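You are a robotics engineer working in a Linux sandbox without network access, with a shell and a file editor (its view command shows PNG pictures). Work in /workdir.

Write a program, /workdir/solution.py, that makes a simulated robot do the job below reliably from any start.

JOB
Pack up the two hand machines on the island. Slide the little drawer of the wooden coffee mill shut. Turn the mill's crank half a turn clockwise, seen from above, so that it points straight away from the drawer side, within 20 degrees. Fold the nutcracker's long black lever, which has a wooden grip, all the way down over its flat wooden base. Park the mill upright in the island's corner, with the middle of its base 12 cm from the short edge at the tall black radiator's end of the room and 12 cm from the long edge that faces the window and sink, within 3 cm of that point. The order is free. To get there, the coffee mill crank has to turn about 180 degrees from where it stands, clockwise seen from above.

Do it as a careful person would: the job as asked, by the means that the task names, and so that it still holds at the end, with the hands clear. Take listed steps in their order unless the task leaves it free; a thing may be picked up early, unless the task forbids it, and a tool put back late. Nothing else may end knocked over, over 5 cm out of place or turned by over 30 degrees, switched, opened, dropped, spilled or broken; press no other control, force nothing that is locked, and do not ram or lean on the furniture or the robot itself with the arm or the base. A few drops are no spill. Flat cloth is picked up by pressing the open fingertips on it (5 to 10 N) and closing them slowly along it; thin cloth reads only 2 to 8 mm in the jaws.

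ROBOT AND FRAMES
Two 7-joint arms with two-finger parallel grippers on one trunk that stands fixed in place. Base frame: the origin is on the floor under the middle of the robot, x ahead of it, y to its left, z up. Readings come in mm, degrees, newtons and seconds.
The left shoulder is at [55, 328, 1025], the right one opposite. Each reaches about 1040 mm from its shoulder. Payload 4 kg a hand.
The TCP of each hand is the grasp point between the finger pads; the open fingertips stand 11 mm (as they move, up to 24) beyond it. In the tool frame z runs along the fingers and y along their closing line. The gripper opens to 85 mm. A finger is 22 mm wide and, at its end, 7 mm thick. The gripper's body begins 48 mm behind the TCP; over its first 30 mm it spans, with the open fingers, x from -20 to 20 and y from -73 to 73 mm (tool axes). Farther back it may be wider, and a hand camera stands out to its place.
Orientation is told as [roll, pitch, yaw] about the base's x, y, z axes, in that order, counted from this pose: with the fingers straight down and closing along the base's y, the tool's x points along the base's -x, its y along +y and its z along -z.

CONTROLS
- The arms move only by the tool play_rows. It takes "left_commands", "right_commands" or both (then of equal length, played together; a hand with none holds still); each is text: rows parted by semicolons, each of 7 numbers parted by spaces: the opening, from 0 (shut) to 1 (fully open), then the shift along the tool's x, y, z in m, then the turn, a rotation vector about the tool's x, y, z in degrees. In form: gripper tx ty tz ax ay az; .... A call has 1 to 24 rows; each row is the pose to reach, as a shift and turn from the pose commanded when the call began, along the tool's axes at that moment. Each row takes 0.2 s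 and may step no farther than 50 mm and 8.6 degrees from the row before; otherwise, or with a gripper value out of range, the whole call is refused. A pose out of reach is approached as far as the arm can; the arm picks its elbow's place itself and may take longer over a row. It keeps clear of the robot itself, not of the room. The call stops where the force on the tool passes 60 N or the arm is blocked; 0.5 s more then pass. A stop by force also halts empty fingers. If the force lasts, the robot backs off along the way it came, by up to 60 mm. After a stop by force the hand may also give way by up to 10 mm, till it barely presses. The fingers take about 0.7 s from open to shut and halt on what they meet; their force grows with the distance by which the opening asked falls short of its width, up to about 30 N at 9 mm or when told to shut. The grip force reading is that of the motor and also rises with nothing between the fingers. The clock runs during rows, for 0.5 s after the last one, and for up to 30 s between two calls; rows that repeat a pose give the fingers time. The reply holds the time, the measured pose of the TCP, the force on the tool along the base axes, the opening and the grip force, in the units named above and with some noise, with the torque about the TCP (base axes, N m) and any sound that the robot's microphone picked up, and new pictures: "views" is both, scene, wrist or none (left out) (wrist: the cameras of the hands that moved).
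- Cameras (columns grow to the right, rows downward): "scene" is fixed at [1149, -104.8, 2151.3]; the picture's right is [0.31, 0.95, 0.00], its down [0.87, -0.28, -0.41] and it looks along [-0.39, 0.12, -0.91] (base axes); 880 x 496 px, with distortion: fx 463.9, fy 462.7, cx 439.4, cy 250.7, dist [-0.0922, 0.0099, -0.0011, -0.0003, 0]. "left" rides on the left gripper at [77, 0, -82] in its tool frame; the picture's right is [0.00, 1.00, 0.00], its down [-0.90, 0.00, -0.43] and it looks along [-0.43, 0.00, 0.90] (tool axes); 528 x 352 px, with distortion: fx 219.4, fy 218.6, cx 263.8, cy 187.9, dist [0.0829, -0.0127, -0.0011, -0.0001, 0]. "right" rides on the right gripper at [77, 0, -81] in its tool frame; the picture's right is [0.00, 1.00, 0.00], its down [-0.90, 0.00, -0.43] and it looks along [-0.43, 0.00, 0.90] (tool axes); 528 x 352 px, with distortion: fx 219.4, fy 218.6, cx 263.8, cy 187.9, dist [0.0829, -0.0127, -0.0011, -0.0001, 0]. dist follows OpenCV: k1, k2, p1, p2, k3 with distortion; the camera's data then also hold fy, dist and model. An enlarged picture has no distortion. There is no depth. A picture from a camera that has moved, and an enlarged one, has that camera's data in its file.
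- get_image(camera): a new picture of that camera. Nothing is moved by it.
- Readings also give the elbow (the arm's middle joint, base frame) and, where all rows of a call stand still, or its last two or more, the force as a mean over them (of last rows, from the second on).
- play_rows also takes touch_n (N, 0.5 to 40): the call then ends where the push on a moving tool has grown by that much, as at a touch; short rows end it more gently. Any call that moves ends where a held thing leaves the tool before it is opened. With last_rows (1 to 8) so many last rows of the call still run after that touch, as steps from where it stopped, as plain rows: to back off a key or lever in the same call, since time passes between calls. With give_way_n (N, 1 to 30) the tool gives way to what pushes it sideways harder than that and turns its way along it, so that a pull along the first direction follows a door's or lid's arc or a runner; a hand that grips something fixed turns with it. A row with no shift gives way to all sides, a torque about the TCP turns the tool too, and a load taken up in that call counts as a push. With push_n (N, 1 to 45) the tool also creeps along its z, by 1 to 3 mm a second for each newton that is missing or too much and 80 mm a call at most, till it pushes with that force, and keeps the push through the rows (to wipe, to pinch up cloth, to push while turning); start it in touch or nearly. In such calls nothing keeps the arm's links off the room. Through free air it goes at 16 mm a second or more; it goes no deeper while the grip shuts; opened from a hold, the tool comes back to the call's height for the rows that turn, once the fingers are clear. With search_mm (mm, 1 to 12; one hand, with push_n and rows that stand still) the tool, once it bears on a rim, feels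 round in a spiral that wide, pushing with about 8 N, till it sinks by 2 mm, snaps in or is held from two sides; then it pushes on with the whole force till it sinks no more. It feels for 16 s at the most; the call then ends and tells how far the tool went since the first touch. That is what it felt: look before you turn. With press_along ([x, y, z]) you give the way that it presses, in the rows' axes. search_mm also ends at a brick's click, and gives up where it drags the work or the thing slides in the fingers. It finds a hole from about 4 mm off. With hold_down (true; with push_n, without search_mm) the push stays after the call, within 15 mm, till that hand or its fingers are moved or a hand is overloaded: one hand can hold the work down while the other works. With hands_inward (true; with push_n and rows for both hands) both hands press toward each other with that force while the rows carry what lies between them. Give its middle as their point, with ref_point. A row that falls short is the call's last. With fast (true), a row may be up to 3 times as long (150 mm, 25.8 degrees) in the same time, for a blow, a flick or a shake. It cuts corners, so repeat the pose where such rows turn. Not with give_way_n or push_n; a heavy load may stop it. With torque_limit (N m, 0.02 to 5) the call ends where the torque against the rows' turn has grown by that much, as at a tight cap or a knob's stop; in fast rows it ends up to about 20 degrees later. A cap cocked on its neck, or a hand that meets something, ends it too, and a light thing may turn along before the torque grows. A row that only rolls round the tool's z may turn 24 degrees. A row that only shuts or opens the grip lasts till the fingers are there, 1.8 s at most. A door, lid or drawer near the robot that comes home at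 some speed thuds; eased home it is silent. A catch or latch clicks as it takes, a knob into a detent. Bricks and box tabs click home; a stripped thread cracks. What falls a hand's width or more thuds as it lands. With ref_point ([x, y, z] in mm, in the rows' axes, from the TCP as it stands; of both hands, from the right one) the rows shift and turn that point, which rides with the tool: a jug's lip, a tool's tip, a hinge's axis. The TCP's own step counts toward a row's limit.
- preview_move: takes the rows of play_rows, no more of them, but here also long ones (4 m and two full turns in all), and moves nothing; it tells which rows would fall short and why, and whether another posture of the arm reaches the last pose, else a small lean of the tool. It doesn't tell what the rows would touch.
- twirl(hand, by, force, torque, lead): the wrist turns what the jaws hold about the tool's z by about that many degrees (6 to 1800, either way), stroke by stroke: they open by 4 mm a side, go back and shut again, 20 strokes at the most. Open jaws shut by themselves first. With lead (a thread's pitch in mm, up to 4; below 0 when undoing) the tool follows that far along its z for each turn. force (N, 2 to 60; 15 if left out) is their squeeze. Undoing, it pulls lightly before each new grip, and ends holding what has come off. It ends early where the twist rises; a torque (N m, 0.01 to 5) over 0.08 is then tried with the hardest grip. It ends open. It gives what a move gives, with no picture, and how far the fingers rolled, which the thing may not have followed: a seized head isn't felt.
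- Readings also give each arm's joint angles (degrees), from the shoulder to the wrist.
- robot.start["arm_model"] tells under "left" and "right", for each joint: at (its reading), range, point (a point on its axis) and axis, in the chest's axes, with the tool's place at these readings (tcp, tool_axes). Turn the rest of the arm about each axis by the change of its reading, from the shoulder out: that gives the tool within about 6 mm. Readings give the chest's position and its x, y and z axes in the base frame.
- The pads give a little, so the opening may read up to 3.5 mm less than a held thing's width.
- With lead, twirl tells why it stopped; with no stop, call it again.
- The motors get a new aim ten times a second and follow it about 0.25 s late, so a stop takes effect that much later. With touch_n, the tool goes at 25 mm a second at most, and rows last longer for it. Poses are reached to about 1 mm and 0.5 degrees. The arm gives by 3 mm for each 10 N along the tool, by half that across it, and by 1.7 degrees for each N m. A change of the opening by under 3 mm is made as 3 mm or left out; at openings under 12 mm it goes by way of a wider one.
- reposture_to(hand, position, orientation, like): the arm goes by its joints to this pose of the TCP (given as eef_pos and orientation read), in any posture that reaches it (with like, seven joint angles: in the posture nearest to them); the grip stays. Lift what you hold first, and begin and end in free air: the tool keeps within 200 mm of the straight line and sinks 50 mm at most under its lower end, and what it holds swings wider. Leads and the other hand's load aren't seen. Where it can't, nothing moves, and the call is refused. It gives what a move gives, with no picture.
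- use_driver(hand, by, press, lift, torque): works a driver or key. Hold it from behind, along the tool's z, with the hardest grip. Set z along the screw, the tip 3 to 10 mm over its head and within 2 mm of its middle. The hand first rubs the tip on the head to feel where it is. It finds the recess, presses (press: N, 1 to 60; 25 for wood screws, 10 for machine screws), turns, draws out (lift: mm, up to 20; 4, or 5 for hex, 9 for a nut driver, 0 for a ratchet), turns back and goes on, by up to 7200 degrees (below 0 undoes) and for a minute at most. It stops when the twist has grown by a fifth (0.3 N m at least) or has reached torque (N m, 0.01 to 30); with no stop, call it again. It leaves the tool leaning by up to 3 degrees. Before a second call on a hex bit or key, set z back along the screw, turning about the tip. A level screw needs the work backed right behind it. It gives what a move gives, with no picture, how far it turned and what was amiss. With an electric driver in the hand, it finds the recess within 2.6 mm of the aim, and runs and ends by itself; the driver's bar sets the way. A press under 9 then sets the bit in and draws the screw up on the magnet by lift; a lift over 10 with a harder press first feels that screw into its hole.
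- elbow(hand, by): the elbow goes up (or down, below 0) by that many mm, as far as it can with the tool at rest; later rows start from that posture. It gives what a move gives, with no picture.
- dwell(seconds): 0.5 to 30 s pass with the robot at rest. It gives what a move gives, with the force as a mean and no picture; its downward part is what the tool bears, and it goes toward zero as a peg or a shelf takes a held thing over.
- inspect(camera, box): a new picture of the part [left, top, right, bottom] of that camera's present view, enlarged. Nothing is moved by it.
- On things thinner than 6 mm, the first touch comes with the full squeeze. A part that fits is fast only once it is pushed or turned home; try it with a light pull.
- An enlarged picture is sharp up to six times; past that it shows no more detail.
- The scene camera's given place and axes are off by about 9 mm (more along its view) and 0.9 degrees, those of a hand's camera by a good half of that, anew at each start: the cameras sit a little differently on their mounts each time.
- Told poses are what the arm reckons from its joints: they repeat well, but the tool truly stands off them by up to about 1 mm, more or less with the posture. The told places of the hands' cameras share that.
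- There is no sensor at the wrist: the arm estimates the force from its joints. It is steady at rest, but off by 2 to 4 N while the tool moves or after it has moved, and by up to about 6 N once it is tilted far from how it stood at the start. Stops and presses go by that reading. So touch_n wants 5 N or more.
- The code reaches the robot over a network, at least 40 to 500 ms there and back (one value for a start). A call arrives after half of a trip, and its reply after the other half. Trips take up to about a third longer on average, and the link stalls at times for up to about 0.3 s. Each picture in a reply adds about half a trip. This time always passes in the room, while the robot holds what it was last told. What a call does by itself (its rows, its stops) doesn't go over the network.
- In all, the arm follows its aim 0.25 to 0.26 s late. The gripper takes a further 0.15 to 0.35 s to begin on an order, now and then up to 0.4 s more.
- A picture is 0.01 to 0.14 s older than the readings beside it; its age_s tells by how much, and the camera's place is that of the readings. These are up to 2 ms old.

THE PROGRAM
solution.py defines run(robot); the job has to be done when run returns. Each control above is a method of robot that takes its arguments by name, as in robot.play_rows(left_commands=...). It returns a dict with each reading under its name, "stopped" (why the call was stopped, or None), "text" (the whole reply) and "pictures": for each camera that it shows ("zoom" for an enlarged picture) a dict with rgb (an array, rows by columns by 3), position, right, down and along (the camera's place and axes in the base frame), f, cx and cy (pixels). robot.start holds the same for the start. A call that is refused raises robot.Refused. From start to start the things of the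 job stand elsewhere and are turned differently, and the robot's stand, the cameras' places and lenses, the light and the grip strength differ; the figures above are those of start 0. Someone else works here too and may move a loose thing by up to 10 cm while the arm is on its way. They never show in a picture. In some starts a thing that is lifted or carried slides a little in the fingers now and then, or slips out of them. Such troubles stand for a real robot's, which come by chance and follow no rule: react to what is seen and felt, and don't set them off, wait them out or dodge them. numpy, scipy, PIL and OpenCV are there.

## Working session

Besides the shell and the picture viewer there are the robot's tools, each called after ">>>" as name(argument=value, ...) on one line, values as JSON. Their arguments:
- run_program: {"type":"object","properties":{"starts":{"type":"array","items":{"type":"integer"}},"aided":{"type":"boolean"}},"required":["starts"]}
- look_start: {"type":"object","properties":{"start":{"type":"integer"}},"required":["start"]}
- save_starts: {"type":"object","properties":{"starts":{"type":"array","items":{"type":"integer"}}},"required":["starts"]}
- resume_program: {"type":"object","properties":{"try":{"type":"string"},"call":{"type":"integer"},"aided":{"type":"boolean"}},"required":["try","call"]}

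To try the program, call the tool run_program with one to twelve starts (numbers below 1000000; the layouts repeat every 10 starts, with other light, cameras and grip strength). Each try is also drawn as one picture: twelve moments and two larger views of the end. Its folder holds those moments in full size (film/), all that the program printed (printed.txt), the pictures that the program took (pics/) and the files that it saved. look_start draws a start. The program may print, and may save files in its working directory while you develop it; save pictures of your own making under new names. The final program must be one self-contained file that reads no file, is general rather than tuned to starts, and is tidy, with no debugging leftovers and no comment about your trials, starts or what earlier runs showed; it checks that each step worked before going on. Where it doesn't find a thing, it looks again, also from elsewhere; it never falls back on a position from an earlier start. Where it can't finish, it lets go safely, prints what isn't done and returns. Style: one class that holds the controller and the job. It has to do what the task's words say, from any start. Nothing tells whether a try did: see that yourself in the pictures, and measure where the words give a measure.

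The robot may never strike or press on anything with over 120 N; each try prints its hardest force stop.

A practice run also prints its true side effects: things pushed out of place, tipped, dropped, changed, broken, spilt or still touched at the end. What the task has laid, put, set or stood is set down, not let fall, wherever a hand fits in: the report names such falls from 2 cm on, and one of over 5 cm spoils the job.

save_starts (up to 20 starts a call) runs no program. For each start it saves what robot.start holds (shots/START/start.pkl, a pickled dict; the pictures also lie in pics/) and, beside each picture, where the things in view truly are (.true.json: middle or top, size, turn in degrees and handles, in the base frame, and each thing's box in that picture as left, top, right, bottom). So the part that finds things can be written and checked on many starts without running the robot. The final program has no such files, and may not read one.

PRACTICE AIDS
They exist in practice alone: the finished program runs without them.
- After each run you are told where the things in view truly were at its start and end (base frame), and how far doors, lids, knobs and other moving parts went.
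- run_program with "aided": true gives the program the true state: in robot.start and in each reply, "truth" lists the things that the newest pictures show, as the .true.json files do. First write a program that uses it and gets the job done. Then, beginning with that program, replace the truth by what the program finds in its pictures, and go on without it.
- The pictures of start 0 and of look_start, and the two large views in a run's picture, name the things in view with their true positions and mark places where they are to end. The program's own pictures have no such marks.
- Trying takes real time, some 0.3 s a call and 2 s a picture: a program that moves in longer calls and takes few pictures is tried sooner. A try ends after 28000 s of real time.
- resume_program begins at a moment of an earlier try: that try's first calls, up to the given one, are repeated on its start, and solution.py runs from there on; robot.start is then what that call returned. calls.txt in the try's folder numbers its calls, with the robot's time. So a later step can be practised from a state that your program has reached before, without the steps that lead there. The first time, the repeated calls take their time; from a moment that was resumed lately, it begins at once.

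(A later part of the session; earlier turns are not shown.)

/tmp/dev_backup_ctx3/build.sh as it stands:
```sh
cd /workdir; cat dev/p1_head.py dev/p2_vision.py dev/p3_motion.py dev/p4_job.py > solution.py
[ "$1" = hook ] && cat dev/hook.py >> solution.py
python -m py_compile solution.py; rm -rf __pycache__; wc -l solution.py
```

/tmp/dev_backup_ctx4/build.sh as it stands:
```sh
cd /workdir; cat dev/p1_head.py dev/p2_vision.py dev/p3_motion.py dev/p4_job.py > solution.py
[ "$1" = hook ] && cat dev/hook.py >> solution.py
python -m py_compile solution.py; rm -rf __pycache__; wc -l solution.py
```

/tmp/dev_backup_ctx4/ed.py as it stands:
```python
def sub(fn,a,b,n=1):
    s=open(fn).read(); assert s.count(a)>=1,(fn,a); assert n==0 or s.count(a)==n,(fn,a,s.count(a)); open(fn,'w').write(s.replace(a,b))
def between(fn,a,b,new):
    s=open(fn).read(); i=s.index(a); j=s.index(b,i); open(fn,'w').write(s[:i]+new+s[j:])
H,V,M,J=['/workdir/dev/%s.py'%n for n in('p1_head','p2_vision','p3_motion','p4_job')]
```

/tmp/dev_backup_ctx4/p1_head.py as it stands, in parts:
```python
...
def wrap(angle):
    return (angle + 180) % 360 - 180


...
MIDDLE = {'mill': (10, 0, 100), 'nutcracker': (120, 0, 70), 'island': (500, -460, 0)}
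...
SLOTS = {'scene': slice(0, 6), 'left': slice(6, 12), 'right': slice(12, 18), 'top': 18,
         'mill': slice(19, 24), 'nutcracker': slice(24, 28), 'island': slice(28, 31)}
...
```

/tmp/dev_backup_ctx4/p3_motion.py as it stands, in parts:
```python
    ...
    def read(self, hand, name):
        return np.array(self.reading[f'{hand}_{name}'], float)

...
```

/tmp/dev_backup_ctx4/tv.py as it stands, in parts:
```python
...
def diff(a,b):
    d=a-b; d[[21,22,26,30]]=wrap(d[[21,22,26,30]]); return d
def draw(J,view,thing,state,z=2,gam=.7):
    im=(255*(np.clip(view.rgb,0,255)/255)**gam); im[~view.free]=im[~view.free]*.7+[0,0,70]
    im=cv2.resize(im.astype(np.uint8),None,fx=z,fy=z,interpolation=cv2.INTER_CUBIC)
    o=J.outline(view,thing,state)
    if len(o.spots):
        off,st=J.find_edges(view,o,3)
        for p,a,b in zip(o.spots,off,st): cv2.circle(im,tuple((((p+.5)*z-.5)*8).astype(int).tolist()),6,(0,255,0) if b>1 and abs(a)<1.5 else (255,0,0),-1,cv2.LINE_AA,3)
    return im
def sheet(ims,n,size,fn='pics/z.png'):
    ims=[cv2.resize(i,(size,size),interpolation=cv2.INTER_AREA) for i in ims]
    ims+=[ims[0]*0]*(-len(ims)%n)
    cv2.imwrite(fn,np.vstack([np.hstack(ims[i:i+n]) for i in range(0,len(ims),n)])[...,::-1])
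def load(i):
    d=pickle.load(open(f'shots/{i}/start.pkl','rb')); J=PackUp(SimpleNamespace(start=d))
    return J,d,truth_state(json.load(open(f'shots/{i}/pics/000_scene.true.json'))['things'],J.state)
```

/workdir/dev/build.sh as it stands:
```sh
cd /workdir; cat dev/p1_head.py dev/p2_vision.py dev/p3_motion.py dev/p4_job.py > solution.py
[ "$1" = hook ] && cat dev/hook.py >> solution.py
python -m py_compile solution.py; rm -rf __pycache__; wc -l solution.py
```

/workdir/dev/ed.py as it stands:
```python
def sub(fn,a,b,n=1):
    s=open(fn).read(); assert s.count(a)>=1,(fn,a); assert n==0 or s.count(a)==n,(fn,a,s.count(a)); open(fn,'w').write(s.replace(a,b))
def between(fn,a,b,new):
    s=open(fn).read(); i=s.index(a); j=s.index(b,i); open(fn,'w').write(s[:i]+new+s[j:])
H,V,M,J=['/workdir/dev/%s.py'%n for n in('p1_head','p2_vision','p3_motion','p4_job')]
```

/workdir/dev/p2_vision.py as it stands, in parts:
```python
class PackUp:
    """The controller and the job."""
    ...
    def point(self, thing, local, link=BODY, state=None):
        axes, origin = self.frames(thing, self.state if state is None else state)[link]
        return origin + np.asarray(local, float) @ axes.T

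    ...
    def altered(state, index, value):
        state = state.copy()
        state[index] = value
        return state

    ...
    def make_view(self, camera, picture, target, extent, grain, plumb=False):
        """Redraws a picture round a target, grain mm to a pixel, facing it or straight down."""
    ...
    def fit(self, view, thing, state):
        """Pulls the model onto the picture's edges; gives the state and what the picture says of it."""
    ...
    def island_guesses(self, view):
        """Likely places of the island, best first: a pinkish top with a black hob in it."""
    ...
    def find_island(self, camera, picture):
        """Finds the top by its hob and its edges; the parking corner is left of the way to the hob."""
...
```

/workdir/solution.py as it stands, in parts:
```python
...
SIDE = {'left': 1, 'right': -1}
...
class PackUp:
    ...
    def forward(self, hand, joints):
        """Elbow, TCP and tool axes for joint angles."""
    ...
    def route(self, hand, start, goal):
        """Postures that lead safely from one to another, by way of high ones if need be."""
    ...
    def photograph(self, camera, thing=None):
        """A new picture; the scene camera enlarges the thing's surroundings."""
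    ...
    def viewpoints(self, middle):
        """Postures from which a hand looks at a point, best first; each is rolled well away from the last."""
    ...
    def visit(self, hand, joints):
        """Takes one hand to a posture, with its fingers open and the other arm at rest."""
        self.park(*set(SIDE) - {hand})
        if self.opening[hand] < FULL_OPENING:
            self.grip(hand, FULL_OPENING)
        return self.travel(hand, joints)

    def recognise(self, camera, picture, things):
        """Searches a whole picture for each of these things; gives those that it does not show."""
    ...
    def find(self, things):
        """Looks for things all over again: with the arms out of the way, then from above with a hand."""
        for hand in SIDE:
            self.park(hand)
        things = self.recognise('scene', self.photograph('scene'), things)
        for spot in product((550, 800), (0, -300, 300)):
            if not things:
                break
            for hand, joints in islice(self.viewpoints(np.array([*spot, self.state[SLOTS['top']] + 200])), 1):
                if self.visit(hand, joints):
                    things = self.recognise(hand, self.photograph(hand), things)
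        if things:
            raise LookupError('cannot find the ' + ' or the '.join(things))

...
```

```bash
cd /workdir && ls runs/021_start11 runs/021_start11/pics | head -40; python - <<'E'
import cv2,glob,numpy as np
f=sorted(glob.glob('/workdir/runs/021_start11/rec_*.png'),key=lambda s:int(s.split('_')[-1][:-4]))
I=[cv2.resize(cv2.imread(x),None,fx=.8,fy=.8) for x in f]
cv2.imwrite('/workdir/pics/z.png',np.vstack([np.hstack(I[:3]),np.hstack(I[3:6])]))
E
grep -E "repo|recog" runs/021_start11/log.txt | cut -c1-110 | tail -24
```

```text
runs/021_start11:
calls.txt
film
film.png
log.txt
pics
printed.txt
rec_106.png
rec_126.png
rec_35.png
rec_53.png
rec_70.png
rec_85.png
shots.pkl
solution.py

runs/021_start11/pics:
000_left.json
000_left.png
000_right.json
000_right.png
000_scene.json
000_scene.png
013_scene.json
013_scene.png
016_left.json
016_left.png
022_right.json
022_right.png
028_left.json
028_left.png
033_left.json
033_left.png
041_right.json
041_right.png
047_left.json
047_left.png
0 recognise scene ['island', 'mill', 'nutcracker'] missing [] ['island', 'mill', 'nutcracker'] []
9    repo l [ 292.8  354.2 1256.9] F [0.5 1.7 1.7] g 85.2 q [-71 -17 -42  76  -8 110 -77] T [ 636.  -208.   -8
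14    repo l [ 217.7  402.8 1255.9] F [0.6 0.3 0.6] g 85.2 q [-25 -20   0  83   0 110   0] T [ 636.  -208.   -
24    repo r [ 293.3 -355.2 1255.6] F [-0.4  0.4  0.1] g 85.2 q [-69 -17 -42  76  -8 110 -78] T [ 636.  -208. 
29    repo r [ 217.5 -403.3 1255.8] F [0.5 1.3 0.8] g 85.2 q [-25 -20   0  83   0 110   0] T [ 636.  -208.   -
31 recognise scene ['island', 'mill', 'nutcracker'] missing [] ['island', 'mill', 'nutcracker'] []
34    repo l [ 500.    86.  1283.3] F [-0.7 -0.7  2.3] g 85.2 q [ 14  12  -4  57 -19  88   9] T [ 636.  -208. 
35 recognise left ['island', 'mill', 'nutcracker'] missing ['island', 'mill', 'nutcracker'] [] []
49    repo l [ 216.8  402.9 1256.1] F [-0.5 -0.2  4.2] g 85.2 q [-25 -20   0  83   0 110   0] T [ 636.  -208. 
52    repo r [ 463.6 -349.3 1283. ] F [-1.4 -0.1 -1.7] g 85.2 q [-22  -1  -2  72 -22  89 -14] T [ 636.  -208. 
54 recognise right ['island', 'mill', 'nutcracker'] missing ['island', 'mill', 'nutcracker'] [] []
66    repo r [ 217.3 -403.5 1256.2] F [ 1.   1.1 -0.2] g 85.2 q [-25 -20   1  83   0 110   0] T [ 636.  -208. 
70    repo l [ 463.9  350.  1283.2] F [0.7 0.5 1.3] g 85.2 q [-21  -1  -1  72 -23  89 -14] T [ 636.  -208.   -
71 recognise left ['island', 'mill', 'nutcracker'] missing ['island', 'mill', 'nutcracker'] [] []
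84    repo l [ 677.8   70.7 1251.5] F [0.9 2.5 1.8] g 85.2 q [ 18  20  -2  61  -8  55 -18] T [ 636.  -208.   -
86 recognise left ['island', 'mill', 'nutcracker'] missing ['island', 'mill', 'nutcracker'] [] []
99    repo l [ 492.6  327.5 1265.1] F [-0.2 -0.3  1.4] g 85.2 q [ 3  0  6 72 -4 82 -9] T [ 636.  -208.   -85. 
101    repo l [ 217.8  403.3 1255.7] F [ 0.3 -0.7  2.5] g 85.2 q [-25 -20   0  83   0 110   0] T [ 636.  -208.
105    repo r [ 678.6 -370.  1250.9] F [-0.4  0.9 -1.6] g 85.2 q [-20  20   0  60 -34  70  -7] T [ 636.  -208.
106 recognise right ['island', 'mill', 'nutcracker'] missing ['island', 'mill', 'nutcracker'] [] []
121    repo r [ 216.5 -403.3 1255.6] F [ 0.3  1.7 -0.1] g 85.2 q [-25 -20   1  83   0 110   0] T [ 636.  -208.
125    repo l [ 678.   370.4 1250.7] F [ 1.  -0.6  0.7] g 85.2 q [-20  20  -1  61 -35  70  -7] T [ 636.  -208.
126 recognise left ['island', 'mill', 'nutcracker'] missing ['island', 'mill', 'nutcracker'] [] []
140    repo l [ 217.7  403.4 1255.6] F [ 1.  -0.5  2.4] g 85.2 q [-25 -20   0  83   0 110   0] T [ 636.  -208.
```

View /workdir/pics/z.png

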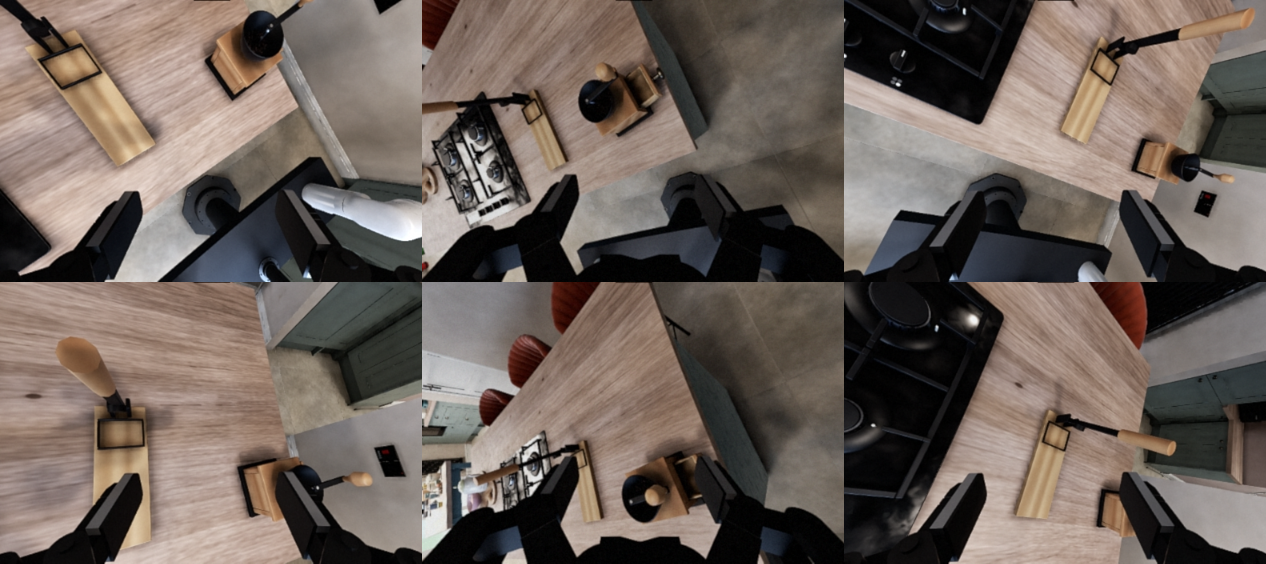

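```bash
cd /workdir && cat runs/021_start11/pics/016_left.json | head -c 900; echo; cat > /tmp/q7.py <<'E'
exec(open('/workdir/dev/tv.py').read())
import glob
def wrist(f):
    S=pickle.load(open(f+'/shots.pkl','rb')); return [s for s in S if s[1]!='scene']
ims=[]
for f in sys.argv[1:]:
  for th,cam,pic,st,cov,rd,T in wrist(f)[:3]:
    J=PackUp(SimpleNamespace(start=rd)); ahead=np.array(pic['along']); target=pic['position']+ahead*(910-pic['position'][2])/min(ahead[2],-.3)
    view=J.make_view(cam,pic,target,1500,5.0,plumb=True); G=np.array(J.island_guesses(view)); d=np.abs(np.c_[G[:,:2]-T[28:30],wrap(G[:,2]-T[30])*10]).max(1)
    s=J.altered(J.state,SLOTS['island'],T[28:31]); v=J.make_view(cam,pic,J.point('island',MIDDLE['island'],state=s),800,2.5,plumb=True); fit=J.fit(v,'island',s); r=J.find_island(cam,pic)
    print(f,np.array(pic['position']),'rank',np.flatnonzero(d<60)[:1],fit and (round(fit.share,2),fit.count,diff(fit.state,T)[28:]),r and diff(r.state,T)[28:]); ims.append(draw(J,v,'island',s,1))
sheet(ims[:6],3,440)
E
python /tmp/q7.py runs/019_start1 runs/019_start9 runs/019_start4
```

```text
{"position": [541.7, 90.7, 1387.7], "right": [-0.5293, -0.8105, 0.2508], "down": [-0.8399, 0.5424, -0.0196], "along": [-0.1202, -0.2211, -0.9678], "f": 219.4, "cx": 263.8, "cy": 187.9, "fy": 218.6, "dist": [0.0829, -0.0127, -0.0011, -0.0001, 0], "model": "radial", "age_s": 0.024}
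runs/019_start1 [ 635.  -222.7 1301.1] rank [] (np.float64(0.94), np.int64(83), array([-0.5,  4.3,  0.4])) None
runs/019_start1 [ 496.9 -183.5 1264.5] rank [24] (np.float64(0.94), np.int64(136), array([-1.4, -4.9, -0.1])) None
runs/019_start1 [ 564.2   27.3 1285.2] rank [] (np.float64(0.69), np.int64(189), array([-3.4,  5.5, -0.2])) None
runs/019_start9 [ 544.1  215.4 1292.7] rank [1] (np.float64(0.94), np.int64(100), array([-3.5, -4.8,  0.3])) None
runs/019_start9 [ 402.1  175.1 1283.4] rank [0] (np.float64(0.96), np.int64(176), array([-4. , -1.1,  0. ])) None
runs/019_start9 [ 693.4  193.5 1410.2] rank [0] (np.float64(0.9), np.int64(224), array([-4.1, -3.2,  0.2])) None
runs/019_start4 [ 624.  -130.8 1299.1] rank [0] (np.float64(1.0), np.int64(129), array([ 0.2,  4. , -0.3])) None
runs/019_start4 [ 521.2 -231.7 1261.4] rank [0] (np.float64(0.73), np.int64(264), array([ 3.2, -0.4, -0.1])) [ 3.1 -2.2 -0.1]
runs/019_start4 [ 682.1  328.8 1307.6] rank [] (np.float64(0.66), np.int64(127), array([ 1.6, -4.8,  0.1])) None
```

View /workdir/pics/z.png

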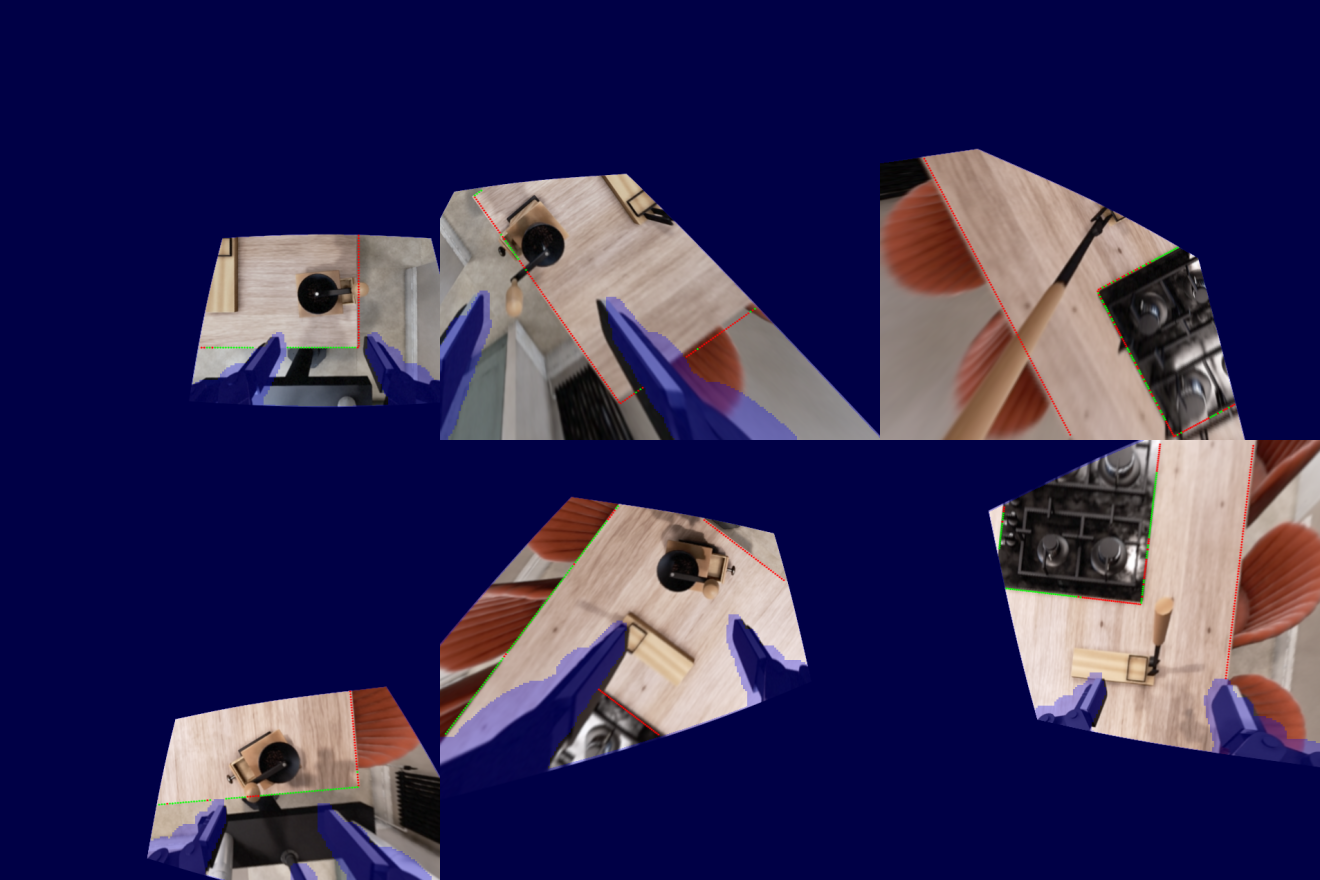

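```bash
cd /workdir && cp solution.py /tmp/blind.py && python - <<'E'
exec(open('/workdir/dev/ed.py').read())
sub(J,"for spot in product((550, 800), (0, -300, 300)):","for spot in product((550, 700), (0, -300, 300)):")
sub(J,"self.state[SLOTS['top']] + 200])), 1)","self.state[SLOTS['top']] + 420])), 1)")
E
sh dev/build.sh hook; sed -n '/^_rec=/,$p' /tmp/blind.py | sed "s/\['island'\]\*bool(.*/['island']/" >> solution.py; python - <<'E'
exec(open('/workdir/dev/tv.py').read())
J,d,T=load(1)
for spot in product((550,700),(0,-300,300)):
    for h,q in islice(J.viewpoints(np.array([*spot,1330.])),1):
        e,p,a=J.forward(h,q); print(spot,h,q,p,a@[-.43,0,.9],J.route(h,J.rest[h],q) is not None)
E
```

```text
1387 solution.py
(550, 0) right [ -11.    -1.     0.    64.8  -55.    88.2 -152. ] [ 463.4 -150.  1430. ] [ 0.7  0.7 -0.1] True
(550, -300) right [ -60.5   -8.3    0.    71.1  -63.   103.6 -143.7] [ 400.  -386.6 1430. ] [ 0.9  0.3 -0.1] True
(550, 300) left [ 13.1  -8.1   0.   45.8   9.3  98.  142. ] [ 408.6  300.  1471.4] [ 0.9  0.2 -0.4] True
(700, 0) right [  -7.1   22.     0.    35.3  -52.9   89.2 -129.2] [ 613.4 -150.  1430. ] [ 0.5  0.9 -0.1] True
(700, -300) right [ -36.5    5.4    0.    58.   -52.8   85.2 -124.7] [ 550.  -386.6 1430. ] [ 0.9  0.5 -0.1] True
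(700, 300) left [  8.6 -10.6   0.   72.9   8.8  58.3 141. ] [ 526.8  300.  1430. ] [ 1.   0.2 -0.1] True
```

```bash
cd /workdir && python - <<'E'
exec(open('/workdir/dev/ed.py').read())
between(J,"        for spot in product((550, 700)","        if things:\n            raise",'''        for lean, swing, hand in product((5, 22), (25, -20), SIDE):
            if things and self.visit(hand, np.array([swing, lean, 0, 35, 0, 110 - lean, 0], float)):
                things = self.recognise(hand, self.photograph(hand), things)
''')
E
sh dev/build.sh hook; sed -n '/^_rec=/,$p' /tmp/blind.py | sed "s/\['island'\]\*bool(.*/['island']/" >> solution.py; tail -12 solution.py | cut -c1-120
```

```text
1384 solution.py
    pickle.dump(J.shots,open('shots.pkl','wb'))
_rec=Dev.recognise
def rec(s,cam,pic,things):
    T=s.T; blind=['mill','nutcracker']+['island']
    hide=[t for t in things if cam=='scene' and t in blind]
    m=_rec(s,cam,pic,[t for t in things if t not in hide]); s.log('recognise',cam,things,'missing',m,hide,[s.err(t) for 
    if cam!='scene': cv2.imwrite('rec_%d.png'%s.reading['time_s'],pic['rgb'][...,::-1])
    return [t for t in things if t in m+hide]
Dev.recognise=rec
def work(s):
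    s.survey(); s.log('errors',[(t,s.err(t)) for t in s.known]); print([(t,s.err(t)) for t in s.known])
Dev.work=work
```

>>> run_program(starts=[11,19], aided=true)

```text
start 11: the program ran to its end; ended at 99 s after 29 calls; force stops 0; side effects: nutcracker lever was not taken as far as it goes; picture: runs/022_start11/film.png
truly, at the start (base frame, mm): coffee mill drawer middle [643.0, -282.0, 945.0], slid to 50.0 (shut 0.0, open 70.0); coffee mill crank middle [641.0, -268.0, 1098.0], turned to 90.0 degrees (shut 0.0, open 360.0); nutcracker lever middle [808.0, 140.0, 1112.0], turned to 74.9 degrees (shut 75.0, open 0.0); coffee mill middle [636.0, -208.0, 985.0], turned 5.0 degrees; island far end top [900.0, 20.0, 910.0], turned -180.0 degrees; front right hob knob middle [547.0, 535.0, 928.0], turned to 0.0 degrees (shut 0.0, open 150.0); rear right hob knob middle [547.0, 605.0, 928.0], turned to 0.0 degrees (shut 0.0, open 150.0); front right burner cap middle [690.0, 525.0, 941.0], turned 180.0 degrees; front left hob knob middle [547.0, 675.0, 928.0], turned to 0.0 degrees (shut 0.0, open 150.0)
truly, at the end (base frame, mm): coffee mill drawer middle [643.0, -282.0, 945.0], slid to 50.0 (shut 0.0, open 70.0); coffee mill crank middle [641.0, -268.0, 1098.0], turned to 90.0 degrees (shut 0.0, open 360.0); nutcracker lever middle [808.0, 140.0, 1112.0], turned to 74.9 degrees (shut 75.0, open 0.0); coffee mill middle [636.0, -208.0, 985.0], turned 5.0 degrees; island far end top [900.0, 20.0, 910.0], turned -180.0 degrees
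truly, parts that move: coffee mill drawer slides from 0 (shut) to 70 (open) mm: 50 at the start, 50 to 50 on the way, 50 at the end; coffee mill crank turns from 0 (shut) to 360 (open) degrees: 90 at the start, 90 to 90 on the way, 90 at the end; nutcracker lever turns from 75 (shut) to 0 (open) degrees: 74.9 at the start, 74.9 to 74.9 on the way, 74.9 at the end; front right hob knob turns from 0 (shut) to 150 (open) degrees: 0 at the start, 0 to 0 on the way, 0 at the end; rear right hob knob turns from 0 (shut) to 150 (open) degrees: 0 at the start, 0 to 0 on the way, 0 at the end; front left hob knob turns from 0 (shut) to 150 (open) degrees: 0 at the start, 0 to 0 on the way, 0 at the end
[('mill', array([ 2.5,  0.6,  0.2,  0.4, -0.4])), ('island', array([ 2.7,  1.7, -0.1])), ('nutcracker', array([ 3.9,  1.5,  0.3, -0.1]))]
Not done: turn the crank, fold the lever, shut the drawer, park the mill
rec3 FIND rec3 rec3 rec0
off 77 crank 0 drawer 50.0 lever 74.9 nut moved 0 tilt 0 cpu 25

start 19: the program ran to its end; ended at 77 s after 22 calls; force stops 0; side effects: nutcracker lever was not taken as far as it goes; picture: runs/022_start19/film.png
truly, at the start (base frame, mm): coffee mill drawer middle [471.0, 198.0, 945.0], slid to 50.0 (shut 0.0, open 70.0); coffee mill crank middle [478.0, 185.0, 1098.0], turned to 90.0 degrees (shut 0.0, open 360.0); nutcracker lever middle [840.0, 113.0, 1112.0], turned to 74.9 degrees (shut 75.0, open 0.0); coffee mill middle [504.0, 131.0, 985.0], turned -154.0 degrees; island far end top [720.0, 250.0, 910.0], turned 90.0 degrees
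truly, at the end (base frame, mm): coffee mill drawer middle [471.0, 198.0, 945.0], slid to 50.0 (shut 0.0, open 70.0); coffee mill crank middle [478.0, 185.0, 1098.0], turned to 90.0 degrees (shut 0.0, open 360.0); nutcracker lever middle [840.0, 113.0, 1112.0], turned to 74.9 degrees (shut 75.0, open 0.0); coffee mill middle [504.0, 131.0, 985.0], turned -154.0 degrees; island far end top [720.0, 250.0, 910.0], turned 90.0 degrees
truly, parts that move: coffee mill drawer slides from 0 (shut) to 70 (open) mm: 50 at the start, 50 to 50 on the way, 50 at the end; coffee mill crank turns from 0 (shut) to 360 (open) degrees: 90 at the start, 90 to 90 on the way, 90 at the end; nutcracker lever turns from 75 (shut) to 0 (open) degrees: 74.9 at the start, 74.9 to 74.9 on the way, 74.9 at the end
[('island', array([0.5, 1.9, 0. ])), ('mill', array([-0.1, -0.9, -0. , -0.6, -1.4])), ('nutcracker', array([2.2, 2.5, 0.1, 0.3]))]
Not done: turn the crank, fold the lever, shut the drawer, park the mill
rec3 FIND rec3 rec0
off 460 crank 0 drawer 50.0 lever 74.9 nut moved 0 tilt 0 cpu 18
```

```bash
cd /workdir; ls; ls runs; wc -l dev/p*.py; cat dev/build.sh
```

```text
crop.py
dev
lay.py
pics
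runs
shots
solution.py
start0
002_start1
003_start13
004_start0
004_start13
004_start23
004_start6
005_start0
006_start0
007_start0
010_start10
010_start20
010_start30
010_start40
010_start50
010_start60
011_start10
012_start0
012_start7
013_start7
014_start7
015_start7
016_start3
016_start6
016_start7
016_start8
017_start8
018_start8
019_start1
019_start16
019_start2
019_start4
019_start5
019_start70
019_start9
020_start11
020_start19
021_start11
021_start19
022_start11
022_start19
  147 dev/p1_head.py
  438 dev/p2_vision.py
  228 dev/p3_motion.py
  509 dev/p4_job.py
 1322 total
cd /workdir; cat dev/p1_head.py dev/p2_vision.py dev/p3_motion.py dev/p4_job.py > solution.py
[ "$1" = hook ] && cat dev/hook.py >> solution.py
python -m py_compile solution.py; rm -rf __pycache__; wc -l solution.py
```

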